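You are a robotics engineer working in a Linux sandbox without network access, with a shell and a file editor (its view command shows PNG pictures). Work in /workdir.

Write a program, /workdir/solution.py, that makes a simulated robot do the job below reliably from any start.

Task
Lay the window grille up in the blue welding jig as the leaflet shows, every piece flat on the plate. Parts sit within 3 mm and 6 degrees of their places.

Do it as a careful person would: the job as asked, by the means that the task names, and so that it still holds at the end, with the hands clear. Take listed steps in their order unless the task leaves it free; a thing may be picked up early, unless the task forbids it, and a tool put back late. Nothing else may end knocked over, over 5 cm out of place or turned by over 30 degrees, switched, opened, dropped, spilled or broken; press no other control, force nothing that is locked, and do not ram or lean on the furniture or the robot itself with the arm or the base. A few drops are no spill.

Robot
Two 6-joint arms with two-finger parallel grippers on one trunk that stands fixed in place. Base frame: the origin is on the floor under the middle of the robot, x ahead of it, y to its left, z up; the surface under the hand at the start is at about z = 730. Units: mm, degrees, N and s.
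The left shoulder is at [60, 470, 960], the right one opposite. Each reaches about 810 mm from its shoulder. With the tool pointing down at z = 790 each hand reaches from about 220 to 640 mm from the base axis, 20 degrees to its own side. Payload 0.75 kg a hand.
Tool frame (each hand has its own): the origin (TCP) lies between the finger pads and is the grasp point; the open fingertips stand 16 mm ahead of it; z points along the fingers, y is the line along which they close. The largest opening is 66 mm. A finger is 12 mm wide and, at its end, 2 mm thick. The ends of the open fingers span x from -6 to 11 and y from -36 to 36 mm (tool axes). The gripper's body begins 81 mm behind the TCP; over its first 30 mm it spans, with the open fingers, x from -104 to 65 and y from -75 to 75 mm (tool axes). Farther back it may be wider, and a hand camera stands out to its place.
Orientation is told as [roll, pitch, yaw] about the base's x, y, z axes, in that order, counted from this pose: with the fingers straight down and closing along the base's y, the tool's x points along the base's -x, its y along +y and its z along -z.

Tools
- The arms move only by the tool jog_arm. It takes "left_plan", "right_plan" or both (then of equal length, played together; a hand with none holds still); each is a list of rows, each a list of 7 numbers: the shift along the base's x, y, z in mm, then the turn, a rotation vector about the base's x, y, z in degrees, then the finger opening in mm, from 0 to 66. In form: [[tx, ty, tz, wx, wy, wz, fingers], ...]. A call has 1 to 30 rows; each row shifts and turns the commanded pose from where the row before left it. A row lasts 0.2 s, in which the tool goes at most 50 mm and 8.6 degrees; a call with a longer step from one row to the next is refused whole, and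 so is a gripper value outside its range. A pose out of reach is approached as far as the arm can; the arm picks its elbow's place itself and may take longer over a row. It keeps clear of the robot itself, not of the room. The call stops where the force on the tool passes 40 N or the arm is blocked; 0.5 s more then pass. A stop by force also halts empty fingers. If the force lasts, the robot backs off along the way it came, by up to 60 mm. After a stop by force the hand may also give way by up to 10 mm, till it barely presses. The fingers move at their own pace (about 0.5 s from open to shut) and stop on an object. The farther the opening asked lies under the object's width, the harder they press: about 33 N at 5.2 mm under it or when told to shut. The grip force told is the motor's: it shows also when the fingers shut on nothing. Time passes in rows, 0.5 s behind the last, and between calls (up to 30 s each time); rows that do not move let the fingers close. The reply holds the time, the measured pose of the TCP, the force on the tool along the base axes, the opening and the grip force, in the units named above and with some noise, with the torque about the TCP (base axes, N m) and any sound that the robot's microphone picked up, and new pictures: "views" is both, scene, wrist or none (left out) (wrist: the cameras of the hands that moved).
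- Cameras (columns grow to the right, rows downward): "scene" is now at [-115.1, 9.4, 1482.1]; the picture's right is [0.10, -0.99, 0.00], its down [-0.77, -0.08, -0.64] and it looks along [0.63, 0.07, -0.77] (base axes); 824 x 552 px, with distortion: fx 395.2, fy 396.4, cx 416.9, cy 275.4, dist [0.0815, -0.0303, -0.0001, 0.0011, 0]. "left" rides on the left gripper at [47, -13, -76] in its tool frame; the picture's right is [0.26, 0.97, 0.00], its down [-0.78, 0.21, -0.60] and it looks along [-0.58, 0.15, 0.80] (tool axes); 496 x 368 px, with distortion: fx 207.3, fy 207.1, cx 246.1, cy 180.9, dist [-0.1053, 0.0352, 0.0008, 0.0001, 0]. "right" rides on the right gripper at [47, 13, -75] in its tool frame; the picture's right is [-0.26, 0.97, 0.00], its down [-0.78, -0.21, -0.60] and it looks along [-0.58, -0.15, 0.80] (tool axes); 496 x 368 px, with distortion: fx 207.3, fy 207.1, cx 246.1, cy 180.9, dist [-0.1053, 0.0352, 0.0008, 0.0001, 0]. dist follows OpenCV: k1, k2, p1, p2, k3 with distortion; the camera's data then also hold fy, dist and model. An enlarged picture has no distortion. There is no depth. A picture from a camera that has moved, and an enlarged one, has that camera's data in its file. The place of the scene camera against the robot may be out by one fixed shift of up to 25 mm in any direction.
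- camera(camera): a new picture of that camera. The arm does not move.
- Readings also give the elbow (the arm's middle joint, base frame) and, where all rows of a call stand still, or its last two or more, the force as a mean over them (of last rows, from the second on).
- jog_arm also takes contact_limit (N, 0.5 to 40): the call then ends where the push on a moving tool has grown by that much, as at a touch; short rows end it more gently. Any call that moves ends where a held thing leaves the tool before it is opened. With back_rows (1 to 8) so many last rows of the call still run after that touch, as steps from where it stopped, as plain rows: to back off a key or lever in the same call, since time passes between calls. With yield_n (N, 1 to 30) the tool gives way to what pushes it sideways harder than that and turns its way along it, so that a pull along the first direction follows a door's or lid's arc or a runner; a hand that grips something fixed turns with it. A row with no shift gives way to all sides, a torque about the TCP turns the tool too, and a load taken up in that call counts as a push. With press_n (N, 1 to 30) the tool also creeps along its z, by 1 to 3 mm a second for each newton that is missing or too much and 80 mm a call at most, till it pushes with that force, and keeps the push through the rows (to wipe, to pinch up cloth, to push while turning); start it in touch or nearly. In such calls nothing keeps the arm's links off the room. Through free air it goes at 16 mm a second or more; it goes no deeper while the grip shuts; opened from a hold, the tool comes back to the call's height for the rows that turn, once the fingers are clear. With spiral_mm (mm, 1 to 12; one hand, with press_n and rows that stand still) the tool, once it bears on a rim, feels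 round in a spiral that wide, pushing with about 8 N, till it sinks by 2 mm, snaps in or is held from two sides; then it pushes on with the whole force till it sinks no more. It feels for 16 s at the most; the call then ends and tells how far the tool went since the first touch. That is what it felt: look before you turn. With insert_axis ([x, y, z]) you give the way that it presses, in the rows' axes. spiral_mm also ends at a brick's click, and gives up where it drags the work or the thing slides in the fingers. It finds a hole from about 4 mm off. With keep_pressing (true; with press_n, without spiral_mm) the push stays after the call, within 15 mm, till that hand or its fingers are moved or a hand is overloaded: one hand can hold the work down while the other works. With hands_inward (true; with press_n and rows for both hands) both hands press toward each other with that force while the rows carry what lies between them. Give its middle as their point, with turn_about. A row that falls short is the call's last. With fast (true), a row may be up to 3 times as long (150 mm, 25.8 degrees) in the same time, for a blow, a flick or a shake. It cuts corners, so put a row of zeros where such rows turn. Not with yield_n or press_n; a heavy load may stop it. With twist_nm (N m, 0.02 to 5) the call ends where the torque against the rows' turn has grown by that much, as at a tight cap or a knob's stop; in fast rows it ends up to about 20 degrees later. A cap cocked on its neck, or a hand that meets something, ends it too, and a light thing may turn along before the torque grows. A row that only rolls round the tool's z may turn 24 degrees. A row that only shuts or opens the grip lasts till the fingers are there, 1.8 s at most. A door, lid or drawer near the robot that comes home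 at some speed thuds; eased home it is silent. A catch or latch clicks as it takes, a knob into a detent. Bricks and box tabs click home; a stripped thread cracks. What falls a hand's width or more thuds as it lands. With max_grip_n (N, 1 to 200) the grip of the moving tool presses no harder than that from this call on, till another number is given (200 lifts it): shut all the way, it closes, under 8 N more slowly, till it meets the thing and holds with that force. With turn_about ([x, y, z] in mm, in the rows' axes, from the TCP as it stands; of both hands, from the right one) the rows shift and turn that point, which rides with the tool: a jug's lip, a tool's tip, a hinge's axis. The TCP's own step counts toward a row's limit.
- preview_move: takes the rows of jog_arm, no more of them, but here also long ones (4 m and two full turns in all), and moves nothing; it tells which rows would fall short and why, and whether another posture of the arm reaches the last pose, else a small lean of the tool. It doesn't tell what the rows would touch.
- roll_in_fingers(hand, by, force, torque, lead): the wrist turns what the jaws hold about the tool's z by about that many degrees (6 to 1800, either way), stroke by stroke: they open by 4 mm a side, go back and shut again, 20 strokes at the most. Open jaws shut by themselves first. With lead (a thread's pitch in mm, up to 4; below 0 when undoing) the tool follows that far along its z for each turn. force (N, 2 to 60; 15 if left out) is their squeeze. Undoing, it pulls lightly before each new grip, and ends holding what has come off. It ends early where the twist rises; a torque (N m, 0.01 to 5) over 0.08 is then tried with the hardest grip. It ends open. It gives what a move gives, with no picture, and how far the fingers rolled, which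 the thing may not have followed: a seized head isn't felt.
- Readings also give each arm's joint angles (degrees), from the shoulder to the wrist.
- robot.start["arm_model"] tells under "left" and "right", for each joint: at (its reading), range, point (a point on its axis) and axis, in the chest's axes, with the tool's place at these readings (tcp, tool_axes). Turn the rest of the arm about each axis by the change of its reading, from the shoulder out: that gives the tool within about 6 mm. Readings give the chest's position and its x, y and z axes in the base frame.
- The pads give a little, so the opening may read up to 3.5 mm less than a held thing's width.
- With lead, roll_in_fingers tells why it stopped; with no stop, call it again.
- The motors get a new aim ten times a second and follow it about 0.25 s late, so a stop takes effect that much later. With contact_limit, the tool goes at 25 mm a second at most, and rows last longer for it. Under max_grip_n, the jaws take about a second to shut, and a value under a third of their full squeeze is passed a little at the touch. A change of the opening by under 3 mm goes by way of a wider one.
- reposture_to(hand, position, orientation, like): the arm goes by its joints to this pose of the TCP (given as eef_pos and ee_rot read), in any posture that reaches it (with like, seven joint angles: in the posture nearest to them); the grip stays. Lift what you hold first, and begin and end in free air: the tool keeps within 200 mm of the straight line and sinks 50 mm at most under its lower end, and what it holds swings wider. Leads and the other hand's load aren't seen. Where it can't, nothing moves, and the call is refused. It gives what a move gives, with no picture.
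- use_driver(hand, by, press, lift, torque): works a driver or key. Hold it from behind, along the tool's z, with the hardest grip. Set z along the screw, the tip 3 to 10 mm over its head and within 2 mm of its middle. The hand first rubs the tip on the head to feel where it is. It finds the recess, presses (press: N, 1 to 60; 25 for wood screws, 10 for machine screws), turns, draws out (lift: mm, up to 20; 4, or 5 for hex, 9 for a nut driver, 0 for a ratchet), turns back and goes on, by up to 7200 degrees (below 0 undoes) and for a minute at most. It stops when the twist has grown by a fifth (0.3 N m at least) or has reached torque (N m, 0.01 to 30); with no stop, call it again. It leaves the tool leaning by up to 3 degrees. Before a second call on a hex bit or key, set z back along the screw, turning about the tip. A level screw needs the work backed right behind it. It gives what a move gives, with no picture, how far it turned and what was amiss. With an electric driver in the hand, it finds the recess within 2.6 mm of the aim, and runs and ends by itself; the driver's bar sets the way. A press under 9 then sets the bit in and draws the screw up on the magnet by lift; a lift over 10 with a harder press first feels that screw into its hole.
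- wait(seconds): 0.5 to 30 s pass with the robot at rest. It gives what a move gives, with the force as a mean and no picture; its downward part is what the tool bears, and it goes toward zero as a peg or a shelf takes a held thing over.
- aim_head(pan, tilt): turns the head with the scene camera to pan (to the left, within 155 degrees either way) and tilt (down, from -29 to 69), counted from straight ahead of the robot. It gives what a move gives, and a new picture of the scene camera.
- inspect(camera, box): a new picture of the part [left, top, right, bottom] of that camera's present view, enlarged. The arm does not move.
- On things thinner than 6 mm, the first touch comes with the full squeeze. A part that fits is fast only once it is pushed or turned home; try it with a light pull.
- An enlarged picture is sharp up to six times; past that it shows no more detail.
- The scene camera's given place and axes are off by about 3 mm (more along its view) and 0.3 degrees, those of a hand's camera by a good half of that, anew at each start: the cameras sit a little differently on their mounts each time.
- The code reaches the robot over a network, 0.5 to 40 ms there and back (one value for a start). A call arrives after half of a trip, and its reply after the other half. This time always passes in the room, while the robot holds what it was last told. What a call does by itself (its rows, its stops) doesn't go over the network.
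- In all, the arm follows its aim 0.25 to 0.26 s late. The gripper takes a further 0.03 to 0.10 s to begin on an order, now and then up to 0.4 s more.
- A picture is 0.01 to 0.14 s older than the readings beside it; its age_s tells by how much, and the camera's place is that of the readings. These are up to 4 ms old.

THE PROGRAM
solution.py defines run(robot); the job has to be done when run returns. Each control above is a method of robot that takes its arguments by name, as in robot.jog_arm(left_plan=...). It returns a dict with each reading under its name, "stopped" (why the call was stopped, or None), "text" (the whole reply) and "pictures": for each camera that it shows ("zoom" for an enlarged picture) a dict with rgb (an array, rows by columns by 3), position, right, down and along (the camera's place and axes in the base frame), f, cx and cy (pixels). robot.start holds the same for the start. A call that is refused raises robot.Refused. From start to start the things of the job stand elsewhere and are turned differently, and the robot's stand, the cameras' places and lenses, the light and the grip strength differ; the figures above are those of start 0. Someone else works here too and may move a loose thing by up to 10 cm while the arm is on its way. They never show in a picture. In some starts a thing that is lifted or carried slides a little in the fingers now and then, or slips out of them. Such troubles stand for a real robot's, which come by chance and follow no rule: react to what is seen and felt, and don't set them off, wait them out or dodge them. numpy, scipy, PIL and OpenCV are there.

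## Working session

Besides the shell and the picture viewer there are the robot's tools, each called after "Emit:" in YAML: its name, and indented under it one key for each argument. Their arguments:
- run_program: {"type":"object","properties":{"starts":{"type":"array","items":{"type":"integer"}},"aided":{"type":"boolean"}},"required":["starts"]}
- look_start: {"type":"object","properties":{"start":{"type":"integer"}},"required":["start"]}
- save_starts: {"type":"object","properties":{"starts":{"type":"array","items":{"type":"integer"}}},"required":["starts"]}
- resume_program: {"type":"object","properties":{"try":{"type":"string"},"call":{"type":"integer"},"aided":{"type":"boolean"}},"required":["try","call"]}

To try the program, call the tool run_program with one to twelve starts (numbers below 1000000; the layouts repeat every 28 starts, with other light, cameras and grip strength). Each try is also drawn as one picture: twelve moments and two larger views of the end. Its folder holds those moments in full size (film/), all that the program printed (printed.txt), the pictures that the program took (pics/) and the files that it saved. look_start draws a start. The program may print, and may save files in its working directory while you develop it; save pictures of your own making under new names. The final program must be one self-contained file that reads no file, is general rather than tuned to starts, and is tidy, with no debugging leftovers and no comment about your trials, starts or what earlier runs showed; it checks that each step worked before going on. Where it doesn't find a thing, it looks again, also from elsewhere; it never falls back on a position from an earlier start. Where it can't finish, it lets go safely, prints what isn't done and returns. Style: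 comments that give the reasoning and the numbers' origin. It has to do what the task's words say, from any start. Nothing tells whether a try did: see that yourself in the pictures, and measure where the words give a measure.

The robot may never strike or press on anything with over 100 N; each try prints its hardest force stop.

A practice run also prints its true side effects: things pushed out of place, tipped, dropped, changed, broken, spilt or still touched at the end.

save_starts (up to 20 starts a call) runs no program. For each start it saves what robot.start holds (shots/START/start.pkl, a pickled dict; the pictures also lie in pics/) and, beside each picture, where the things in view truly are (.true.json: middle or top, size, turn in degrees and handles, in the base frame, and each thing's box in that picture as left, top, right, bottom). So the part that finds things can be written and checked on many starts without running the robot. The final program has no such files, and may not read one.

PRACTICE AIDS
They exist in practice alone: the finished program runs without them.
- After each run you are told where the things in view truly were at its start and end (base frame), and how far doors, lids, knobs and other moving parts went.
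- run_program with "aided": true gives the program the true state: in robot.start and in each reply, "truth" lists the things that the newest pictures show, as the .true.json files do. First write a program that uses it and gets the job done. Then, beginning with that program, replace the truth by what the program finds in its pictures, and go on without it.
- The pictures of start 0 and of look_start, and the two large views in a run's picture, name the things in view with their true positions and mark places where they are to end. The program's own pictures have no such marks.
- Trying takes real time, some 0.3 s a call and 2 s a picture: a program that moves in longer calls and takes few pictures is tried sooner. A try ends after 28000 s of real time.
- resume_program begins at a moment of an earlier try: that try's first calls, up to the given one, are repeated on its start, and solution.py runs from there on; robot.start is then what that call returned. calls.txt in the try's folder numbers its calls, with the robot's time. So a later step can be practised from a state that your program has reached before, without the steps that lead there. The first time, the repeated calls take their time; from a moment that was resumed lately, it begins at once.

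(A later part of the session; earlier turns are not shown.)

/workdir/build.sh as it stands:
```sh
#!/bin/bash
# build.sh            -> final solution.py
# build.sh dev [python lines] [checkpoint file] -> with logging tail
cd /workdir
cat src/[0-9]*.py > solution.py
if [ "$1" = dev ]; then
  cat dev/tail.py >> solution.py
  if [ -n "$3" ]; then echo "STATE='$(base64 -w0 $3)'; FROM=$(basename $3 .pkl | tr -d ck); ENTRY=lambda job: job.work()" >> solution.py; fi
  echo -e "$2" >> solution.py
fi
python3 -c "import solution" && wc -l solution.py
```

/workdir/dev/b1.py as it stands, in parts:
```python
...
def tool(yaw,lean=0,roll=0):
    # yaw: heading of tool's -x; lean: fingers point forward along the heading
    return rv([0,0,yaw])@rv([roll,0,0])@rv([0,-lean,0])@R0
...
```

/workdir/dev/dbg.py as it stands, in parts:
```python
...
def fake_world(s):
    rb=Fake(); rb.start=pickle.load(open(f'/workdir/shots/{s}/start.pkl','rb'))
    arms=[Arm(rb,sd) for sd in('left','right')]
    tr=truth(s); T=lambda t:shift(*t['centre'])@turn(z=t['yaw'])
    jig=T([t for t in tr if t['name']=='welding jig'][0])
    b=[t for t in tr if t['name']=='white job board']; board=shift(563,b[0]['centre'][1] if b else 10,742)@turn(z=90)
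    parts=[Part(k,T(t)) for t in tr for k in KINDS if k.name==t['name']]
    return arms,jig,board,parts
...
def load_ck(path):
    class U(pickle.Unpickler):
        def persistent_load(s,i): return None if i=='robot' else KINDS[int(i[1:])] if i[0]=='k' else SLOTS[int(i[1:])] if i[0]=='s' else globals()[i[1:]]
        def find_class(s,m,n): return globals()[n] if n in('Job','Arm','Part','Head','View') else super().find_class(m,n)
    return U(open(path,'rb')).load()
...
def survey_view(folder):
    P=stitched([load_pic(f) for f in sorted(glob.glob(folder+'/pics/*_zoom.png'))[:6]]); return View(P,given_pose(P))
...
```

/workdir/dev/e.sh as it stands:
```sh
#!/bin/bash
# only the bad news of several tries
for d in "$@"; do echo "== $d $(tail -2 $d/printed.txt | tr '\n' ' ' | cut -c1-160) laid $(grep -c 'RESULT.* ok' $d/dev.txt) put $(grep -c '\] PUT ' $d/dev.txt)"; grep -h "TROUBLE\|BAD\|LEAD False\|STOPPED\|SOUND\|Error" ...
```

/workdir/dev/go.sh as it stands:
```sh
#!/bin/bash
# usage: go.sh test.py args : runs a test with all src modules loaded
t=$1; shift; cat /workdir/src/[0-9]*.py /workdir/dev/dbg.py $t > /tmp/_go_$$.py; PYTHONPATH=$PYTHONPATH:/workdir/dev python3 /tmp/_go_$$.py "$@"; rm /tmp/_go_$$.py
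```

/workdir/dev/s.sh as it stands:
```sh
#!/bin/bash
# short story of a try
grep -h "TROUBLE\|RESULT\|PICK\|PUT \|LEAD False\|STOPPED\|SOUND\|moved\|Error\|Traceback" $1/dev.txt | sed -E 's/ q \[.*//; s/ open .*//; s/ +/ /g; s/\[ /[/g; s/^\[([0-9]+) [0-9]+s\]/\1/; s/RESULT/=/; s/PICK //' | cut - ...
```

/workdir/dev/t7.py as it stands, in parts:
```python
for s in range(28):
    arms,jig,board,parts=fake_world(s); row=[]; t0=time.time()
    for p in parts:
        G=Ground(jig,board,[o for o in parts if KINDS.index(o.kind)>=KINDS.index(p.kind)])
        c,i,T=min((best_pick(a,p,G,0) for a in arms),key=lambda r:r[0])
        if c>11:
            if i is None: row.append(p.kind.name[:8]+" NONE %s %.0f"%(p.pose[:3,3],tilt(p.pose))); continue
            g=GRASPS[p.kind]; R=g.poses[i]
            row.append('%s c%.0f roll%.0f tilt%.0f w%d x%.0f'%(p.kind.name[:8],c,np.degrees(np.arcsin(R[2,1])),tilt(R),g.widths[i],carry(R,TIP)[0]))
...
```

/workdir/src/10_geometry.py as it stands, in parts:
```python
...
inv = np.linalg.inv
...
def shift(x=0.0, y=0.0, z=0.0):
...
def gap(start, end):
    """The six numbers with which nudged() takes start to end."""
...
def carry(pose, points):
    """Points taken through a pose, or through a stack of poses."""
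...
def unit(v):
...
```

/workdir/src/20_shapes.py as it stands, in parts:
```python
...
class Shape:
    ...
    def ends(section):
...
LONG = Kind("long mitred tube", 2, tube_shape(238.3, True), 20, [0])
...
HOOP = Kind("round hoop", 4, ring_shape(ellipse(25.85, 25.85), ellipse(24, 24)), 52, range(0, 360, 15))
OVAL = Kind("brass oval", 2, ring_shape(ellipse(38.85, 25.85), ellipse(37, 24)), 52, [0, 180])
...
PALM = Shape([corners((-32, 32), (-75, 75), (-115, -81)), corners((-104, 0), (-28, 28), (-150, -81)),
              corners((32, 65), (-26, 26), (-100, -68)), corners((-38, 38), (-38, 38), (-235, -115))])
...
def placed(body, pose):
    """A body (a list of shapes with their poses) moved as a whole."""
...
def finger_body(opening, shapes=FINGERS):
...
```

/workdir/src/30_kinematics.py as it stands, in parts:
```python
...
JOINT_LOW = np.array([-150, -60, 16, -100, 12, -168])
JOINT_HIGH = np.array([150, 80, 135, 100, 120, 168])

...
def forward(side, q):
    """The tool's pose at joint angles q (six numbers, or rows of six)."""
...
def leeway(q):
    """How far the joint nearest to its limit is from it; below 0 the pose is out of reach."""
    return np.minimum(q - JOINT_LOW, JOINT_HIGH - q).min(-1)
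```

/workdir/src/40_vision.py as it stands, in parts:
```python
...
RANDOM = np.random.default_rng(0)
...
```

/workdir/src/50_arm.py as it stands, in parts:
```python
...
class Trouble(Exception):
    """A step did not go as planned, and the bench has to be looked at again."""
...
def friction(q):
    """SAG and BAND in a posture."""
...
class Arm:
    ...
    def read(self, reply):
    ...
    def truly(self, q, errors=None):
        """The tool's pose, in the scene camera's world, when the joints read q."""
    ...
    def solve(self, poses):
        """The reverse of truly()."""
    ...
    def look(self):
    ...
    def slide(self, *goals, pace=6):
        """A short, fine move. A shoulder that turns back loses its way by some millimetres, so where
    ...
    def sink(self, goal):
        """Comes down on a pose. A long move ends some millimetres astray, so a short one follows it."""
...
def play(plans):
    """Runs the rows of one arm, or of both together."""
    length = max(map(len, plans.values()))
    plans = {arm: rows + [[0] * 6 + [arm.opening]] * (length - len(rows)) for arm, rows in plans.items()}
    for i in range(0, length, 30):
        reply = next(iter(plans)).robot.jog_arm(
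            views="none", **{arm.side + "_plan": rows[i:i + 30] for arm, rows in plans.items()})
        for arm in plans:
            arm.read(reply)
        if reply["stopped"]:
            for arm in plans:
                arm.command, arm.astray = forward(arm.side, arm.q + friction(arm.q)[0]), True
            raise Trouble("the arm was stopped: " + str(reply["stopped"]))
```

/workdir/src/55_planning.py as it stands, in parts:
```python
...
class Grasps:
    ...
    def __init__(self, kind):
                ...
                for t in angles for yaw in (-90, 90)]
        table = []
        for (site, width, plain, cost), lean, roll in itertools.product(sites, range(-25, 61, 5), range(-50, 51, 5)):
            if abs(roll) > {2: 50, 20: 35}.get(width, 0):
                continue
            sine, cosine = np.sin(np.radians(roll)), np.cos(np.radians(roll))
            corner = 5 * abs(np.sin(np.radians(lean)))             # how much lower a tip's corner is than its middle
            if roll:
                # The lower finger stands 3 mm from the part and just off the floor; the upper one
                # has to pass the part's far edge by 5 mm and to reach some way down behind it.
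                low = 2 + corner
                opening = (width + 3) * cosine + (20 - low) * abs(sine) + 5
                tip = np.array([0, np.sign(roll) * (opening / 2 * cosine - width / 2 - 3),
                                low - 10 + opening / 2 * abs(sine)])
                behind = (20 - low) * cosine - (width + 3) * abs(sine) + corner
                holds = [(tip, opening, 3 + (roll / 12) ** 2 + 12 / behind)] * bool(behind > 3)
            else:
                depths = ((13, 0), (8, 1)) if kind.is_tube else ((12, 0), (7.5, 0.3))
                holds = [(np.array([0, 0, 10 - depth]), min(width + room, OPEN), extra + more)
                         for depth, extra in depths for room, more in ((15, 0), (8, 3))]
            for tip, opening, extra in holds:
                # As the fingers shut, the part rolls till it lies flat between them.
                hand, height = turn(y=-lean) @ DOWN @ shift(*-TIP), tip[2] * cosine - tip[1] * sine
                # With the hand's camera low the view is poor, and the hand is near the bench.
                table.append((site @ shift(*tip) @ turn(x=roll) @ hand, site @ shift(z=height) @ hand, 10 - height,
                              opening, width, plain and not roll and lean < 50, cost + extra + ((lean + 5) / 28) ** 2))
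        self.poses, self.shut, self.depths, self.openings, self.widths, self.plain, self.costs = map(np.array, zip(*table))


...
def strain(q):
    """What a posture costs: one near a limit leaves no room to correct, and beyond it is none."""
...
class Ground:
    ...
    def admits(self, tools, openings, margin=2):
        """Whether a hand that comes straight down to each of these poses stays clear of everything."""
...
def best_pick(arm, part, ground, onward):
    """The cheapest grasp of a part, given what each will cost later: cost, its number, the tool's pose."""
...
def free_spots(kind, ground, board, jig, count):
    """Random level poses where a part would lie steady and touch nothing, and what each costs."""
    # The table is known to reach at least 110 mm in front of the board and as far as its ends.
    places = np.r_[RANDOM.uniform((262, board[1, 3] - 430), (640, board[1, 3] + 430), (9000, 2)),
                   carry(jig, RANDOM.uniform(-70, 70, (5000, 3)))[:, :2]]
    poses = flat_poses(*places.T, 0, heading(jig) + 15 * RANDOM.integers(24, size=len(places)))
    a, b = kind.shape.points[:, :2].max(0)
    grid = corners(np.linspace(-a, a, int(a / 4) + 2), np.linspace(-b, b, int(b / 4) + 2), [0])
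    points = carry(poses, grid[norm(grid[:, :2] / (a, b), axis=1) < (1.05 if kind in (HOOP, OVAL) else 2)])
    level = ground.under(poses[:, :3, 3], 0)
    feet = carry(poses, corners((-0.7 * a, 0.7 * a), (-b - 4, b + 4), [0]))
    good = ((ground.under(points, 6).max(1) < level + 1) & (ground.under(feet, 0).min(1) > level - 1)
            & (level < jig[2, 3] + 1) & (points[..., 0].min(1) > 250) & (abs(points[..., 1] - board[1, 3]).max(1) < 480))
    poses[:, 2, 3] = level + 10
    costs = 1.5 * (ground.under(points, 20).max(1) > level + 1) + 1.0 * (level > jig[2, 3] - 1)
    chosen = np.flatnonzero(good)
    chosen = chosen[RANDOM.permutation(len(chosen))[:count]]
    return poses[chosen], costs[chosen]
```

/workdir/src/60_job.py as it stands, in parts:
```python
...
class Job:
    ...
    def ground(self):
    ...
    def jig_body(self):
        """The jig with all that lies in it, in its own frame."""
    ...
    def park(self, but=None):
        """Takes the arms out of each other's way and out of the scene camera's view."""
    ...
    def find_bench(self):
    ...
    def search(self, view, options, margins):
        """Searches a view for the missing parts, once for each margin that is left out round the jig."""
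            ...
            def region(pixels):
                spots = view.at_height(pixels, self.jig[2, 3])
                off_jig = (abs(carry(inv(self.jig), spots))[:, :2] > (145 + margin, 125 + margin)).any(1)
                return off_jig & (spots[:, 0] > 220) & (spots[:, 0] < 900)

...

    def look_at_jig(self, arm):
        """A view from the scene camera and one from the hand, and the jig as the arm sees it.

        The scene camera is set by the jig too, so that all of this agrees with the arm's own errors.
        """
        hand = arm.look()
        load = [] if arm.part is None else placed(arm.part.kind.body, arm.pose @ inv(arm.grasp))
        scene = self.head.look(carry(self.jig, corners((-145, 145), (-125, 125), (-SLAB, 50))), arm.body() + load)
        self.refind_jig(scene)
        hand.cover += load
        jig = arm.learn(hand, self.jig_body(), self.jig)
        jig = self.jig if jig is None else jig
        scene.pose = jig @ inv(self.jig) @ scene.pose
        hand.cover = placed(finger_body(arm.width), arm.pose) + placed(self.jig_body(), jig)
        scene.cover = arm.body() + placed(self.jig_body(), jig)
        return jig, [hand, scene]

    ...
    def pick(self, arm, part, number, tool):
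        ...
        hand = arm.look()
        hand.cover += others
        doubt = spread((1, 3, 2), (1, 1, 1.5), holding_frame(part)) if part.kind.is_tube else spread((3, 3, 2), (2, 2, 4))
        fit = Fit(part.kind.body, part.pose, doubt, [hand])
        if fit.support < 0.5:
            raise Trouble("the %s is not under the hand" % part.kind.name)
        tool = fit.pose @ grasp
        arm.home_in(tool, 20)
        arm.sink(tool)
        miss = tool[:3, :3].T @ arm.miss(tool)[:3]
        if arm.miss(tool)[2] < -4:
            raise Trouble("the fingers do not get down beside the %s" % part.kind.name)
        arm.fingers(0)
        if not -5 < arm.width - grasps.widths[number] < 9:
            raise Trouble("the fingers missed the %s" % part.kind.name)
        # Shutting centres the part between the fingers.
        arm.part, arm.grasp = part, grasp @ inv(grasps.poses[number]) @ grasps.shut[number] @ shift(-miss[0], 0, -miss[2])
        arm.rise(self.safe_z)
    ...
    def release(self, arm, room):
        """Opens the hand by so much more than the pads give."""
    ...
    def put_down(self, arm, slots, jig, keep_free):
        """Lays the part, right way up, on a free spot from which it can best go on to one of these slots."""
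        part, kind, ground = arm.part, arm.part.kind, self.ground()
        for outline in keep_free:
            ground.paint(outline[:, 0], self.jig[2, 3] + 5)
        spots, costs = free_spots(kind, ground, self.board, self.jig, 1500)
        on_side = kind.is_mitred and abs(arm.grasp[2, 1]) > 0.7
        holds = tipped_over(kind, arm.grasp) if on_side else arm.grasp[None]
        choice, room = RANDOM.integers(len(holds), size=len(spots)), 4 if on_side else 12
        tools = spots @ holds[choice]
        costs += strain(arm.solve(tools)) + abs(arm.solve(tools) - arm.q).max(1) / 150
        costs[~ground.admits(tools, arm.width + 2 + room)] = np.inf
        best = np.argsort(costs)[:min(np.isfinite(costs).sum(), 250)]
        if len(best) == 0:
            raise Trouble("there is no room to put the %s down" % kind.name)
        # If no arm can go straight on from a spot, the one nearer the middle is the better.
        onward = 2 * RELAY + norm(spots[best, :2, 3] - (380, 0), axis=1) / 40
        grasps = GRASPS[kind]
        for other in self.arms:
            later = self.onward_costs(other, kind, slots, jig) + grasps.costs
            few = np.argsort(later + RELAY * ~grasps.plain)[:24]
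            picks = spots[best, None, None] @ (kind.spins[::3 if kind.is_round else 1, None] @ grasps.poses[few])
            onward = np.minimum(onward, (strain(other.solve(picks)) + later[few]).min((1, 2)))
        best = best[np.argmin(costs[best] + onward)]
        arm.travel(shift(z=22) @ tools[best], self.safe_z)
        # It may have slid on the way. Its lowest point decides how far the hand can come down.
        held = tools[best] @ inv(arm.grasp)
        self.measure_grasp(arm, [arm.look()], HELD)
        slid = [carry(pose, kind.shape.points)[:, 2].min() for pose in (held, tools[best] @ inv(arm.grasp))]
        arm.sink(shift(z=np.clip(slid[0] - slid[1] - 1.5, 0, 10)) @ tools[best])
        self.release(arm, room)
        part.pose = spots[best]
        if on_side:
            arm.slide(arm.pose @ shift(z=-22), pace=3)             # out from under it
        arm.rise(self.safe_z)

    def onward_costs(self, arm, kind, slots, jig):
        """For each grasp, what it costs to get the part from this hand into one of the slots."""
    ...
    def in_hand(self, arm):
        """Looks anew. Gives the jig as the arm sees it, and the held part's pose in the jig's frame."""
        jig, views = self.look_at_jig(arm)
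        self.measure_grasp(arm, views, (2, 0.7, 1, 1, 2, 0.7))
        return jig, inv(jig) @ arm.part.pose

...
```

```bash
cd /workdir && python3 - <<'EOF'
import re
def sub(path,a,b):
    s=open(path).read(); assert s.count(a)==1,(path,a,s.count(a)); open(path,'w').write(s.replace(a,b))
K='src/30_kinematics.py'; A='src/50_arm.py'; P='src/55_planning.py'; J='src/60_job.py'
sub(K,"JOINT_HIGH = np.array([150, 80, 135, 100, 120, 168])","JOINT_HIGH = np.array([150, 82, 135, 100, 120, 168])")
sub(K,'''    """How far the joint nearest to its limit is from it; below 0 the pose is out of reach."""
    return np.minimum(q - JOINT_LOW, JOINT_HIGH - q).min(-1)''','''    """How many degrees the nearest limit is away; below 0 the pose is out of reach.

    The robot also keeps the hand off its own platform: by preview_move, beyond x = 180 up to z = 860.
    """
    x, _, z = np.moveaxis(carry(forward("left", q), PALM.points), -1, 0)
    platform = (x - 180 + np.maximum(z - 860, 0)).min(-1) / 4
    return np.minimum(np.minimum(q - JOINT_LOW, JOINT_HIGH - q).min(-1), platform)''')
sub(A,'''        if reply["stopped"]:
            for arm in plans:
                arm.command, arm.astray = forward(arm.side, arm.q + friction(arm.q)[0]), True
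            raise Trouble("the arm was stopped: " + str(reply["stopped"]))''','''        if reply["stopped"] or "out of reach" in reply["text"]:
            for arm in plans:
                arm.command, arm.astray = forward(arm.side, arm.q + friction(arm.q)[0]), True
            raise Trouble("the arm was stopped: " + str(reply["stopped"] or "out of reach"))''')
sub(P,'''                # The lower finger stands 3 mm from the part and just off the floor; the upper one
                # has to pass the part's far edge by 5 mm and to reach some way down behind it.
                low = 2 + corner
                opening = (width + 3) * cosine + (20 - low) * abs(sine) + 5
                tip = np.array([0, np.sign(roll) * (opening / 2 * cosine - width / 2 - 3),
                                low - 10 + opening / 2 * abs(sine)])
                behind = (20 - low) * cosine - (width + 3) * abs(sine) + corner
                holds = [(tip, opening, 3 + (roll / 12) ** 2 + 12 / behind)] * bool(behind > 3)''','''                # The lower finger comes down 4 mm from the part, and then on to the floor. The upper one
                # has to pass the part's far edge by 7 mm and to reach some way down behind it.
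                low = 2 + corner
                opening = (width + 4) * cosine + (20 - low) * abs(sine) + 7
                tip = np.array([0, np.sign(roll) * (opening / 2 * cosine - width / 2 - 4),
                                low - 10 + opening / 2 * abs(sine)])
                behind = 20 * cosine - width * abs(sine)
                holds = [(tip, opening, 3 + (roll / 12) ** 2 + 20 / behind)]''')
sub(P,'''                              opening, width, plain and not roll and lean < 50, cost + extra + ((lean + 5) / 28) ** 2))
        self.poses, self.shut, self.depths, self.openings, self.widths, self.plain, self.costs = map(np.array, zip(*table))''','''                              opening, width, bool(roll), plain and not roll and lean < 50,
                              cost + extra + ((lean + 5) / 28) ** 2))
        (self.poses, self.shut, self.depths, self.openings, self.widths, self.rolled, self.plain,
         self.costs) = map(np.array, zip(*table))''')
sub(P,'''    # The table is known to reach at least 110 mm in front of the board and as far as its ends.
    places = np.r_[RANDOM.uniform((262, board[1, 3] - 430), (640, board[1, 3] + 430), (9000, 2)),
                   carry(jig, RANDOM.uniform(-70, 70, (5000, 3)))[:, :2]]''','''    # The table reaches 110 mm in front of the board and 190 mm past its left end; 80 mm past its
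    # right end lies a cloth.
    low, high = np.array([250, board[1, 3] - 490]), np.array([750, board[1, 3] + 600])
    places = np.r_[RANDOM.uniform(low, high - (110, 0), (16000, 2)), carry(jig, RANDOM.uniform(-70, 70, (4000, 3)))[:, :2]]''')
sub(P,'''            & (level < jig[2, 3] + 1) & (points[..., 0].min(1) > 250) & (abs(points[..., 1] - board[1, 3]).max(1) < 480))''',
'''            & (level < jig[2, 3] + 1) & ((points[..., :2] > low) & (points[..., :2] < high)).all((1, 2)))''')
sub(J,"return off_jig & (spots[:, 0] > 220) & (spots[:, 0] < 900)","return off_jig & (abs(spots[:, :2] - (560, self.board[1, 3])) < (340, 595)).all(1)")
sub(J,'''    def look_at_jig(self, arm):
        """A view from the scene camera and one from the hand, and the jig as the arm sees it.

        The scene camera is set by the jig too, so that all of this agrees with the arm's own errors.
        """
        hand = arm.look()
        load = [] if arm.part is None else placed(arm.part.kind.body, arm.pose @ inv(arm.grasp))
''','''    def look_at_jig(self, arm, step_aside=False):
        """A view from the hand and one from the scene camera, and the jig as the arm sees it.

        The scene camera is set by the jig too, so that all of this agrees with the arm's own errors.
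        """
        hand = arm.look()
        load = [] if arm.part is None else placed(arm.part.kind.body, arm.pose @ inv(arm.grasp))
        if step_aside:
            self.park()
''')
sub(J,"hand.cover = placed(finger_body(arm.width), arm.pose) + placed(self.jig_body(), jig)","hand.cover = placed(finger_body(arm.width), arm.truly(hand.q)) + placed(self.jig_body(), jig)")
sub(J,"            jig, views = self.look_at_jig(arm)\n        finally:","            jig, views = self.look_at_jig(arm, step_aside=part.kind.is_tube)      # the hand hides much of a tube\n        finally:")
sub(J,'''        arm.sink(tool)
        miss = tool[:3, :3].T''','''        # A rolled hand is pressed on the floor, so that its lower finger stays down while it shuts.
        arm.sink(shift(z=-8 * grasps.rolled[number]) @ tool)
        miss = tool[:3, :3].T''')
sub(J,'''        choice, room = RANDOM.integers(len(holds), size=len(spots)), 4 if on_side else 12
        tools = spots @ holds[choice]
        costs += strain(arm.solve(tools)) + abs(arm.solve(tools) - arm.q).max(1) / 150
        costs[~ground.admits(tools, arm.width + 2 + room)] = np.inf
''','''        tools = spots @ holds[RANDOM.integers(len(holds), size=len(spots))]
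        # A tube on its edge falls on the lower finger, which is drawn out level so as not to tip it back.
        aways = tools.copy()
        aways[:, :2, 3] -= 22 * on_side * unit(tools[:, :2, 2])
        costs += np.maximum(strain(arm.solve(tools)), strain(arm.solve(aways))) + abs(arm.solve(tools) - arm.q).max(1) / 150
        opening = arm.width + (6 if on_side else 14)
        costs[~(ground.admits(tools, opening) & ground.admits(aways, opening))] = np.inf
''')
sub(J,'''        arm.sink(shift(z=np.clip(slid[0] - slid[1] - 1.5, 0, 10)) @ tools[best])
        self.release(arm, room)
        part.pose = spots[best]
        if on_side:
            arm.slide(arm.pose @ shift(z=-22), pace=3)             # out from under it
''','''        # Its edge has to bear on the floor before it is let go, or it would slide off the finger backward.
        arm.sink(shift(z=np.clip(slid[0] - slid[1] - 1.5, 0, 10) - 5 * on_side) @ tools[best])
        self.release(arm, 12)
        part.pose = spots[best]
        if on_side:
            arm.slide(shift(*gap(tools[best], aways[best])[:3]) @ arm.pose, pace=3)
''')
EOF
sed -i 's/wrap(Job,.look_at_jig.,after=lambda j,r,a:/wrap(Job,"look_at_jig",after=lambda j,r,a,**k:/' dev/tail.py; grep -n look_at_jig dev/tail.py | cut -c1-80; time dev/go.sh dev/t7.py; python3 - <<'EOF'
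import pickle
s=pickle.load(open('/workdir/shots/0/start.pkl','rb'))
print([(j['at'],j['range']) for j in s['arm_model']['left']['joints']] if 'joints' in s['arm_model']['left'] else s['arm_model']['left'])
EOF
```

```text
96:wrap(Job,"look_at_jig",after=lambda j,r,a,**k:log('   jig: hand s%.2f seen %.
2 square-c c11 roll-25 tilt35 w20 x0
4 square-c c17 roll-35 tilt40 w20 x-0
5 long mit c15 roll-30 tilt33 w20 x0
15 square-c c15 roll-30 tilt38 w20 x0
16 square-c c13 roll-30 tilt38 w20 x0
17 square-c c13 roll-30 tilt31 w20 x0
19 brass ov NONE [ 768.00 -326.00  751.00] 0
20 square-c c14 roll-30 tilt38 w20 x0
21 square-c c22 roll-35 tilt48 w20 x-20
22 square-c c13 roll-30 tilt30 w20 x0
23 long mit c13 roll-30 tilt31 w20 x0
{'at': [41.0, 10.13, 0.0, 90.82, 0.05, 80.31, 40.8], 'range': [[-175.0, 175.0], [-104.0, 70.0], [0.0, 0.0], [2.0, 178.0], [-175.0, 175.0], [-105.0, 126.0], [-175.0, 175.0]], 'point': [[60.0, 470.0, -48.0], [60.0, 470.0, 0.0], [60.0, 470.0, 0.0], [144.1, 396.9, 284.8], [292.3, 268.1, 246.8], [366.4, 203.7, 227.8], [364.5, 205.1, 123.1]], 'axis': [[0.0, 0.0, -1.0], [0.6561, 0.7547, 0.0], [0.0, 0.0, 0.0], [0.6561, 0.7547, 0.0], [-0.7409, 0.6441, 0.19], [0.656, 0.7548, -0.0009], [0.0173, -0.0139, 0.9998]], 'slides': [False, False, False, False, False, False, False], 'tcp': [363.0, 206.4, 28.1], 'tool_axes': [[-0.9999, 0.0025, 0.0165], [0.0028, 0.9999, 0.0138], [-0.0165, 0.0139, -0.9998]]}
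real	0m56.287s
user	0m53.581s
sys	0m2.123s
```

```bash
cd /workdir && sed -i 's/JOINT_HIGH = np.array(\[150, 82,/JOINT_HIGH = np.array([150, 80.5,/' src/30_kinematics.py && du -sh runs/020_start0 runs/020_start0/pics runs; df -h . | tail -1; ./build.sh dev "MAX_TROUBLES=8"
```

```text
278M	runs/020_start0
1.4G	runs
/dev/vda        252G  3.2G   78G   4% /
2043 solution.py
```

Emit:
run_program:
  starts: [32,33,35,37,40,41,43,45,47,48,49,52]

```text
start 32: the program did not end by itself; ended at 163 s after 69 calls; force stops 0; side effects: none; picture: runs/023_start32/film.png
truly, at the start (base frame, mm): welding jig middle [578.0, -90.0, 754.0], turned -90.0 degrees; long mitred tube middle [673.0, 207.0, 752.0], turned -90.0 degrees; long mitred tube middle [463.0, 207.0, 752.0], turned -90.0 degrees; short mitred tube middle [566.0, 235.0, 752.0], turned -97.0 degrees; short mitred tube middle [336.0, 179.0, 749.0], turned 35.0 degrees; square-cut tube middle [724.0, 196.0, 752.0], turned 90.0 degrees; square-cut tube middle [515.0, 207.0, 752.0], turned -90.0 degrees; round hoop middle [450.0, -338.0, 752.0], turned 155.0 degrees; round hoop middle [346.0, -356.0, 747.0], turned 98.0 degrees; round hoop middle [762.0, -342.0, 752.0], turned 90.0 degrees; round hoop middle [612.0, -527.0, 750.0], turned -113.0 degrees; brass square middle [369.0, -93.0, 752.0], turned -20.0 degrees; brass square middle [352.0, -428.0, 748.0], turned 62.0 degrees; brass oval middle [382.0, -194.0, 752.0], turned 123.0 degrees; brass oval middle [695.0, -436.0, 752.0], turned 100.0 degrees; white job board middle [563.0, -90.0, 736.0], turned -90.0 degrees
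truly, at the end (base frame, mm): welding jig middle [578.0, -90.0, 754.0], turned -90.0 degrees; long mitred tube middle [673.0, 207.0, 752.0], turned -90.0 degrees; long mitred tube middle [460.0, 434.0, 740.0], turned -31.0 degrees; short mitred tube middle [566.0, 235.0, 752.0], turned -97.0 degrees; short mitred tube middle [336.0, 179.0, 749.0], turned 35.0 degrees; square-cut tube middle [724.0, 196.0, 752.0], turned 90.0 degrees; square-cut tube middle [515.0, 207.0, 752.0], turned -90.0 degrees; round hoop middle [450.0, -338.0, 752.0], turned 155.0 degrees; round hoop middle [346.0, -356.0, 747.0], turned 98.0 degrees; round hoop middle [762.0, -342.0, 752.0], turned 90.0 degrees; round hoop middle [612.0, -527.0, 750.0], turned -113.0 degrees; brass square middle [369.0, -93.0, 752.0], turned -20.0 degrees; brass square middle [352.0, -428.0, 748.0], turned 62.0 degrees; brass oval middle [382.0, -194.0, 752.0], turned 123.0 degrees; brass oval middle [695.0, -436.0, 752.0], turned 100.0 degrees; cloth middle [402.0, -661.0, 741.0], its own corners [[429.0, -701.0, 731.0], [463.0, -602.0, 731.0], [326.0, -580.0, 731.0], [337.0, -721.0, 733.0]], 54% lying open

start 33: the simulator could not run this start; take another

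start 35: the program ran to its end; ended at 636 s after 225 calls; force stops 0; side effects: grille rail0 is still touched; picture: runs/023_start35/film.png
truly, at the start (base frame, mm): welding jig middle [578.0, 10.0, 754.0], turned -90.0 degrees; long mitred tube middle [771.0, 306.0, 751.0], turned -170.0 degrees; long mitred tube middle [345.0, 366.0, 748.0], turned 77.0 degrees; short mitred tube middle [555.0, 189.0, 752.0], turned 177.0 degrees; short mitred tube middle [408.0, -14.0, 752.0], turned -98.0 degrees; square-cut tube middle [620.0, 307.0, 752.0], turned -90.0 degrees; square-cut tube middle [499.0, 326.0, 752.0], turned -104.0 degrees; round hoop middle [331.0, -51.0, 740.0], turned 32.0 degrees; round hoop middle [427.0, -381.0, 752.0], turned -88.0 degrees; round hoop middle [498.0, -186.0, 752.0], turned -93.0 degrees; round hoop middle [650.0, -182.0, 752.0], turned -66.0 degrees; brass square middle [391.0, -183.0, 752.0], turned -1.0 degrees; brass square middle [545.0, -306.0, 752.0], turned -7.0 degrees; brass oval middle [401.0, -279.0, 752.0], turned 79.0 degrees; brass oval middle [699.0, -359.0, 752.0], turned 66.0 degrees; white job board middle [563.0, 10.0, 736.0], turned -90.0 degrees
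truly, at the end (base frame, mm): welding jig middle [422.0, 11.0, 754.0], turned -90.0 degrees; long mitred tube middle [767.0, 306.0, 820.0], turned -170.0 degrees; long mitred tube middle [357.0, 524.0, 743.0], turned 45.0 degrees; short mitred tube middle [555.0, 189.0, 752.0], turned 177.0 degrees; short mitred tube middle [482.0, -332.0, 752.0], turned -89.0 degrees; square-cut tube middle [620.0, 307.0, 752.0], turned -90.0 degrees; square-cut tube middle [499.0, 326.0, 752.0], turned -104.0 degrees; round hoop middle [562.0, -243.0, 752.0], turned -20.0 degrees; round hoop middle [427.0, -381.0, 752.0], turned -88.0 degrees; round hoop middle [498.0, -186.0, 752.0], turned -93.0 degrees; round hoop middle [650.0, -182.0, 752.0], turned -66.0 degrees; brass square middle [391.0, -183.0, 752.0], turned -1.0 degrees; brass square middle [545.0, -306.0, 752.0], turned -7.0 degrees; brass oval middle [401.0, -279.0, 752.0], turned 79.0 degrees; brass oval middle [699.0, -359.0, 752.0], turned 66.0 degrees; leaflet middle [878.0, 10.0, 863.0], turned -90.0 degrees
Trouble: the long mitred tube does not show in the hand
Trouble: the arm was stopped: stopped in row 1 (left hand): the held thing left the tool; the commanded pose is now the measured one
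Trouble: the long mitred tube is not where it was
Trouble: the long mitred tube is not where it was
Trouble: the long mitred tube is not where it was
Trouble: the long mitred tube is not where it was
Trouble: there is no room to put the long mitred tube down
stopped on bad
calls 225 time 636 real 1398

start 37: the simulator could not run this start; take another

start 40: the program ran to its end; ended at 1331 s after 699 calls; force stops 0; side effects: none; picture: runs/023_start40/film.png
truly, at the start (base frame, mm): welding jig middle [578.0, 10.0, 754.0], turned -90.0 degrees; long mitred tube middle [699.0, 401.0, 752.0], turned -96.0 degrees; long mitred tube middle [463.0, 307.0, 752.0], turned -90.0 degrees; short mitred tube middle [610.0, 353.0, 752.0], turned 92.0 degrees; short mitred tube middle [390.0, 326.0, 752.0], turned 107.0 degrees; square-cut tube middle [338.0, 146.0, 749.0], turned 33.0 degrees; square-cut tube middle [515.0, 307.0, 752.0], turned -90.0 degrees; round hoop middle [330.0, 46.0, 740.0], turned -148.0 degrees; round hoop middle [317.0, -165.0, 740.0], turned 44.0 degrees; round hoop middle [562.0, -186.0, 752.0], turned 20.0 degrees; round hoop middle [532.0, -425.0, 750.0], turned 7.0 degrees; brass square middle [670.0, -349.0, 752.0], turned 99.0 degrees; brass square middle [414.0, -52.0, 752.0], turned -24.0 degrees; brass oval middle [758.0, -292.0, 752.0], turned 134.0 degrees; brass oval middle [409.0, -336.0, 752.0], turned -150.0 degrees; white job board middle [563.0, 10.0, 736.0], turned -90.0 degrees
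truly, at the end (base frame, mm): welding jig middle [574.0, 12.0, 754.0], turned -90.0 degrees; long mitred tube middle [663.0, 12.0, 764.0], turned -90.0 degrees; long mitred tube middle [485.0, 12.0, 764.0], turned 90.0 degrees; short mitred tube middle [573.0, -98.0, 764.0], turned -180.0 degrees; short mitred tube middle [573.0, 121.0, 764.0], turned 0.0 degrees; square-cut tube middle [573.0, -25.0, 764.0], turned -180.0 degrees; square-cut tube middle [573.0, 48.0, 764.0], turned 180.0 degrees; round hoop middle [521.0, 85.0, 764.0], turned -126.0 degrees; round hoop middle [521.0, -62.0, 764.0], turned 21.0 degrees; round hoop middle [627.0, 84.0, 764.0], turned 7.0 degrees; round hoop middle [627.0, -62.0, 764.0], turned 80.0 degrees; brass square middle [573.0, 84.0, 764.0], turned 136.0 degrees; brass square middle [573.0, -61.0, 764.0], turned -45.0 degrees; brass oval middle [614.0, 11.0, 764.0], turned 91.0 degrees; brass oval middle [535.0, 11.0, 764.0], turned 90.0 degrees; cloth middle [402.0, -561.0, 741.0], its own corners [[429.0, -601.0, 731.0], [463.0, -502.0, 731.0], [326.0, -480.0, 731.0], [337.0, -621.0, 733.0]], 54% lying open
The grille is laid up.
calls 699 time 1329 real 2116

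start 41: the simulator could not run this start; take another

start 43: the simulator could not run this start; take another

start 45: the simulator could not run this start; take another

start 47: the program did not end by itself; ended at 184 s after 70 calls; force stops 0; side effects: none; picture: runs/023_start47/film.png
truly, at the start (base frame, mm): welding jig middle [578.0, -40.0, 754.0], turned -90.0 degrees; long mitred tube middle [680.0, 324.0, 752.0], turned -81.0 degrees; long mitred tube middle [353.0, 5.0, 750.0], turned 73.0 degrees; short mitred tube middle [568.0, 257.0, 752.0], turned -90.0 degrees; short mitred tube middle [375.0, 345.0, 752.0], turned -108.0 degrees; square-cut tube middle [620.0, 257.0, 752.0], turned -90.0 degrees; square-cut tube middle [482.0, 215.0, 752.0], turned -110.0 degrees; round hoop middle [420.0, -281.0, 752.0], turned 155.0 degrees; round hoop middle [413.0, -422.0, 752.0], turned -120.0 degrees; round hoop middle [687.0, -234.0, 752.0], turned -103.0 degrees; round hoop middle [526.0, -339.0, 752.0], turned 138.0 degrees; brass square middle [314.0, -151.0, 740.0], turned -141.0 degrees; brass square middle [496.0, -222.0, 752.0], turned -174.0 degrees; brass oval middle [332.0, -314.0, 740.0], turned -166.0 degrees; brass oval middle [769.0, -326.0, 751.0], turned 95.0 degrees; white job board middle [563.0, -40.0, 736.0], turned -90.0 degrees
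truly, at the end (base frame, mm): welding jig middle [578.0, -40.0, 754.0], turned -90.0 degrees; long mitred tube middle [680.0, 324.0, 752.0], turned -81.0 degrees; long mitred tube middle [353.0, 5.0, 750.0], turned 73.0 degrees; short mitred tube middle [568.0, 257.0, 752.0], turned -90.0 degrees; short mitred tube middle [375.0, 345.0, 752.0], turned -108.0 degrees; square-cut tube middle [620.0, 257.0, 752.0], turned -90.0 degrees; square-cut tube middle [506.0, 280.0, 752.0], turned -106.0 degrees; round hoop middle [420.0, -281.0, 752.0], turned 155.0 degrees; round hoop middle [413.0, -422.0, 752.0], turned -120.0 degrees; round hoop middle [687.0, -234.0, 752.0], turned -103.0 degrees; round hoop middle [526.0, -339.0, 752.0], turned 138.0 degrees; brass square middle [314.0, -151.0, 740.0], turned -141.0 degrees; brass square middle [496.0, -222.0, 752.0], turned -174.0 degrees; brass oval middle [332.0, -314.0, 740.0], turned -166.0 degrees; brass oval middle [769.0, -326.0, 751.0], turned 95.0 degrees; white job board middle [563.0, -40.0, 736.0], turned -90.0 degrees

start 48: the simulator could not run this start; take another

start 49: the simulator could not run this start; take another

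start 52: the program ran to its end; ended at 1819 s after 979 calls; force stops 0; side effects: none; picture: runs/023_start52/film.png
truly, at the start (base frame, mm): welding jig middle [628.0, -105.0, 754.0], turned -89.0 degrees; long mitred tube middle [699.0, 231.0, 752.0], turned 95.0 degrees; long mitred tube middle [345.0, 152.0, 748.0], turned -105.0 degrees; short mitred tube middle [568.0, 207.0, 752.0], turned -90.0 degrees; short mitred tube middle [413.0, 207.0, 752.0], turned -90.0 degrees; square-cut tube middle [620.0, 207.0, 752.0], turned -90.0 degrees; square-cut tube middle [501.0, 300.0, 752.0], turned -66.0 degrees; round hoop middle [517.0, -484.0, 752.0], turned -142.0 degrees; round hoop middle [582.0, -321.0, 752.0], turned 152.0 degrees; round hoop middle [715.0, -348.0, 752.0], turned 110.0 degrees; round hoop middle [348.0, -412.0, 747.0], turned 73.0 degrees; brass square middle [399.0, -285.0, 752.0], turned -78.0 degrees; brass square middle [579.0, -406.0, 752.0], turned 169.0 degrees; brass oval middle [349.0, -101.0, 749.0], turned 106.0 degrees; brass oval middle [623.0, -561.0, 740.0], turned -4.0 degrees; white job board middle [563.0, -90.0, 736.0], turned -90.0 degrees
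truly, at the end (base frame, mm): welding jig middle [431.0, -11.0, 754.0], turned -90.0 degrees; long mitred tube middle [521.0, -12.0, 764.0], turned -90.0 degrees; long mitred tube middle [342.0, -10.0, 764.0], turned 90.0 degrees; short mitred tube middle [430.0, -121.0, 764.0], turned 180.0 degrees; short mitred tube middle [433.0, 98.0, 764.0], turned 0.0 degrees; square-cut tube middle [432.0, -47.0, 764.0], turned 0.0 degrees; square-cut tube middle [430.0, 25.0, 764.0], turned 180.0 degrees; round hoop middle [378.0, -84.0, 764.0], turned 83.0 degrees; round hoop middle [485.0, -84.0, 764.0], turned 173.0 degrees; round hoop middle [556.0, -332.0, 752.0], turned 46.0 degrees; round hoop middle [561.0, -245.0, 752.0], turned -53.0 degrees; brass square middle [430.0, -84.0, 764.0], turned -45.0 degrees; brass square middle [433.0, 62.0, 764.0], turned 136.0 degrees; brass oval middle [474.0, -320.0, 752.0], turned 90.0 degrees; brass oval middle [623.0, -561.0, 740.0], turned -4.0 degrees; white job board middle [563.0, -90.0, 736.0], turned -90.0 degrees
Trouble: the arm was stopped: stopped in row 9 (right hand): the held thing left the tool; the commanded pose is now the measured one
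Trouble: the arm was stopped: stopped in row 10 (right hand): the held thing left the tool; the commanded pose is now the measured one
Trouble: the round hoop does not go into its place
Trouble: the round hoop does not go into its place
Trouble: the round hoop does not go into its place
Trouble: the round hoop does not show in the hand
stopped on bad
calls 979 time 1819 real 2785
```

```bash
cd /workdir; ls -d runs/023*; for s in 32 47 33; do echo == $s; ls runs/023_start$s 2>/dev/null | tr '\n' ' ' | cut -c1-300; cat runs/023_start$s/printed.txt 2>/dev/null| tail -5; tail -3 runs/023_start$s/dev.txt 2>/dev/null | cut -c1-200; tail -2 runs/023_start$s/calls.txt 2>/dev/null; done; free -m; dmesg 2>/dev/null | tail -5; nproc
```

```text
runs/023_start32
runs/023_start33
runs/023_start35
runs/023_start37
runs/023_start40
runs/023_start41
runs/023_start43
runs/023_start45
runs/023_start47
runs/023_start48
runs/023_start49
runs/023_start52
== 32
calls.txt ck38.pkl dev.txt f000.jpg f000.pkl f001.jpg f001.pkl f002.jpg f002.pkl film film.png lag.txt pics printed.txt solution.py 
[59 149s]    fingers 33.3 -> 33.4 grip 0.1
[60 151s] PUT LONG(460,438,760 y-30 t0)
[63 163s]    travel miss [ 1.0  0.5 -1.3  0.3  0.5 -0.1]
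68 162.8 s inspect
69 162.9 s inspect
== 47
calls.txt ck37.pkl ck66.pkl dev.txt f000.jpg f000.pkl f001.jpg f001.pkl f002.jpg f002.pkl film film.png lag.txt pics printed.txt solution.py 
[66 164s] checkpoint
[66 164s] PICK left LONG(360,-5,762 y72 t16) roll 0 lean 5 w20 open 35 tip [ 0.0  0.0 -3.0] q [ -61.1   55.9   69.7   12.2   41.8 -143.7]
[68 183s]    travel miss [ 0.5  1.3 -0.2  0.2 -0.1 -0.0]
69 183.1 s inspect
70 183.9 s inspect
== 33
ck37.pkl dev.txt f000.jpg f000.pkl f001.jpg f001.pkl f002.jpg f002.pkl lag.txt pics printed.txt solution.py 
[59 160s]    slide 1 miss [ 0.4  1.2 -0.7  0.2 -0.3  0.2] F [-8.4 -4.1  4.1] w 33.3
[60 162s] PUT SHORT(501,485,761 y180 t0)
[63 175s]    travel miss [ 0.5  1.4 -1.2 -0.0  0.2  0.2]
               total        used        free      shared  buff/cache   available
Mem:            3984         332        3242          13         638        3651
Swap:              0           0           0
2
```

```bash
cd /workdir && cat > dev/v4.py <<'EOF'
import resource,tracemalloc,cProfile,pstats
def rss(l): print(l,'maxrss %d'%(resource.getrusage(0).ru_maxrss/1024),'peak %d'%(tracemalloc.get_traced_memory()[1]/1e6),'now %d'%(tracemalloc.get_traced_memory()[0]/1e6),'cpu %.1f'%time.process_time()); tracemalloc.reset_peak()
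tracemalloc.start(); rss('start')
v=survey_view('runs/023_start40'); rss('view %s'%v.size)
jig,board=find_bench(v,730); rss('bench')
j=Job.__new__(Job); j.jig,j.board,j.parts,j.doubtful=jig,board,[],[]; j.arms=fake_world(12)[0]
j.search(v,[],(5,5,-200,-200)); rss('search %d'%len(j.parts))
del v
j=load_ck(sorted(glob.glob('runs/023_start40/ck*.pkl'))[3]); g=j.ground(); rss('ground')
for k in (LONG,HOOP,OVAL):
    free_spots(k,g,j.board,j.jig,1500); rss('spots')
    o=j.onward_costs(j.arms[0],k,[s for s in SLOTS if s.kind is k],j.jig); rss('onward')
    best_pick(j.arms[1],[p for p in j.parts if p.kind is k][0],g,o); rss('pick')
EOF
dev/go.sh dev/v4.py
```

```text
start maxrss 108 peak 0 now 0 cpu 2.7
view [ 2263   737] maxrss 239 peak 125 now 25 cpu 3.8
bench maxrss 348 peak 174 now 65 cpu 8.8
search 14 maxrss 424 peak 258 now 27 cpu 47.2
ground maxrss 424 peak 27 now 5 cpu 47.2
spots maxrss 424 peak 164 now 20 cpu 47.6
onward maxrss 424 peak 37 now 20 cpu 47.7
pick maxrss 424 peak 29 now 20 cpu 47.7
spots maxrss 424 peak 74 now 20 cpu 47.8
onward maxrss 424 peak 63 now 20 cpu 48.1
pick maxrss 424 peak 61 now 30 cpu 48.1
spots maxrss 424 peak 102 now 30 cpu 48.3
onward maxrss 424 peak 48 now 30 cpu 48.3
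pick maxrss 424 peak 56 now 30 cpu 48.4
```

```bash
cd /workdir && dev/s.sh runs/023_start35 | tail -22; dev/s.sh runs/023_start52 | tail -42; dev/e.sh runs/023_start40
```

```text
54 PUT SHORT(489,-338,762 y-90 t0)
63 right HOOP(336,-53,751 y-23 t0) roll 0 lean 5 w52
76 PUT HOOP(569,-245,762 y-75 t0)
108 moved [427.9 7.9 764.3 0.1 0.1 90.1]
118 left LONG(349,364,760 y77 t15) roll 0 lean 10 w20
130 TROUBLE the long mitred tube does not show in the hand
131 TROUBLE the long mitred tube does not show in the hand
132 STOPPED jog_arm stopped in row 1 (left hand): the held thing left the tool; the commanded pose is now the 
132 TROUBLE the arm was stopped: stopped in row 1 (left hand): the held thing left the tool; the commanded pos
141 left LONG(343,358,750 y93 t90) roll 0 lean -0 w20
159 PUT LONG(364,516,750 y45 t0)
167 left LONG(419,690,750 y90 t0) roll 0 lean 5 w20
169 TROUBLE the long mitred tube is not where it was
178 left LONG(419,669,750 y90 t0) roll 0 lean 20 w20
180 TROUBLE the long mitred tube is not where it was
189 left LONG(419,669,750 y90 t0) roll 0 lean 15 w20
191 TROUBLE the long mitred tube is not where it was
200 left LONG(419,669,750 y90 t0) roll 0 lean -10 w20
203 TROUBLE the long mitred tube is not where it was
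213 left LONG(780,305,761 y-171 t4) roll 0 lean -45 w20
224 TROUBLE there is no room to put the long mitred tube down
225 TROUBLE there is no room to put the long mitred tube down
504 right HOOP(514,-487,768 y129 t1) roll 0 lean 15 w52
515 STOPPED jog_arm stopped in row 9 (right hand): the held thing left the tool; the commanded pose is now the
515 TROUBLE the arm was stopped: stopped in row 9 (right hand): the held thing left the tool; the commanded po
518 TROUBLE the round hoop does not show in the hand
525 right HOOP(503,-436,768 y-163 t0) roll 0 lean 10 w52
540 PUT HOOP(501,-412,768 y-165 t0)
549 right HOOP(502,-413,768 y150 t0) roll 0 lean 10 w52
567 PUT HOOP(488,-397,768 y150 t0)
575 right HOOP(488,-397,768 y80 t0) roll 0 lean 10 w52
592 PUT HOOP(507,-400,768 y90 t0)
600 right HOOP(508,-398,768 y177 t0) roll 0 lean 10 w52
618 PUT HOOP(520,-433,768 y180 t0)
627 right HOOP(519,-435,768 y180 t0) roll 0 lean 10 w52
641 PUT HOOP(519,-435,768 y180 t0)
649 right HOOP(520,-434,768 y180 t0) roll 0 lean 10 w52
672 = HOOP ok [0.7 0.0 0.1] [0.1 -0.7 0.1]
672 right HOOP(579,-324,768 y-102 t0) roll 0 lean 5 w52
692 STOPPED jog_arm stopped in row 10 (right hand): the held thing left the tool; the commanded pose is now th
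692 TROUBLE the arm was stopped: stopped in row 10 (right hand): the held thing left the tool; the commanded p
695 TROUBLE the round hoop does not show in the hand
703 right HOOP(343,-415,765 y-133 t18) roll 0 lean 15 w52
736 LEAD False
756 LEAD False
776 LEAD False
776 TROUBLE the round hoop does not go into its place
783 PUT HOOP(544,-242,768 y105 t0)
792 right HOOP(712,-351,768 y116 t0) roll 0 lean 25 w52
822 LEAD False
842 LEAD False
861 LEAD False
861 TROUBLE the round hoop does not go into its place
868 PUT HOOP(529,-379,768 y75 t0)
877 right HOOP(529,-378,768 y-53 t0) roll 0 lean 5 w52
909 LEAD False
931 LEAD False
952 LEAD False
952 TROUBLE the round hoop does not go into its place
959 PUT HOOP(554,-333,768 y-75 t0)
968 right HOOP(545,-242,768 y105 t0) roll 0 lean 5 w52
978 TROUBLE the round hoop does not show in the hand
979 STOPPED jog_arm stopped in row 1 (right hand): the held thing left the tool; the commanded pose is now the
979 TROUBLE the arm was stopped: stopped in row 1 (right hand): the held thing left the tool; the commanded po
== runs/023_start40 The grille is laid up. calls 699 time 1329 real 2116  laid 14 put 7
```

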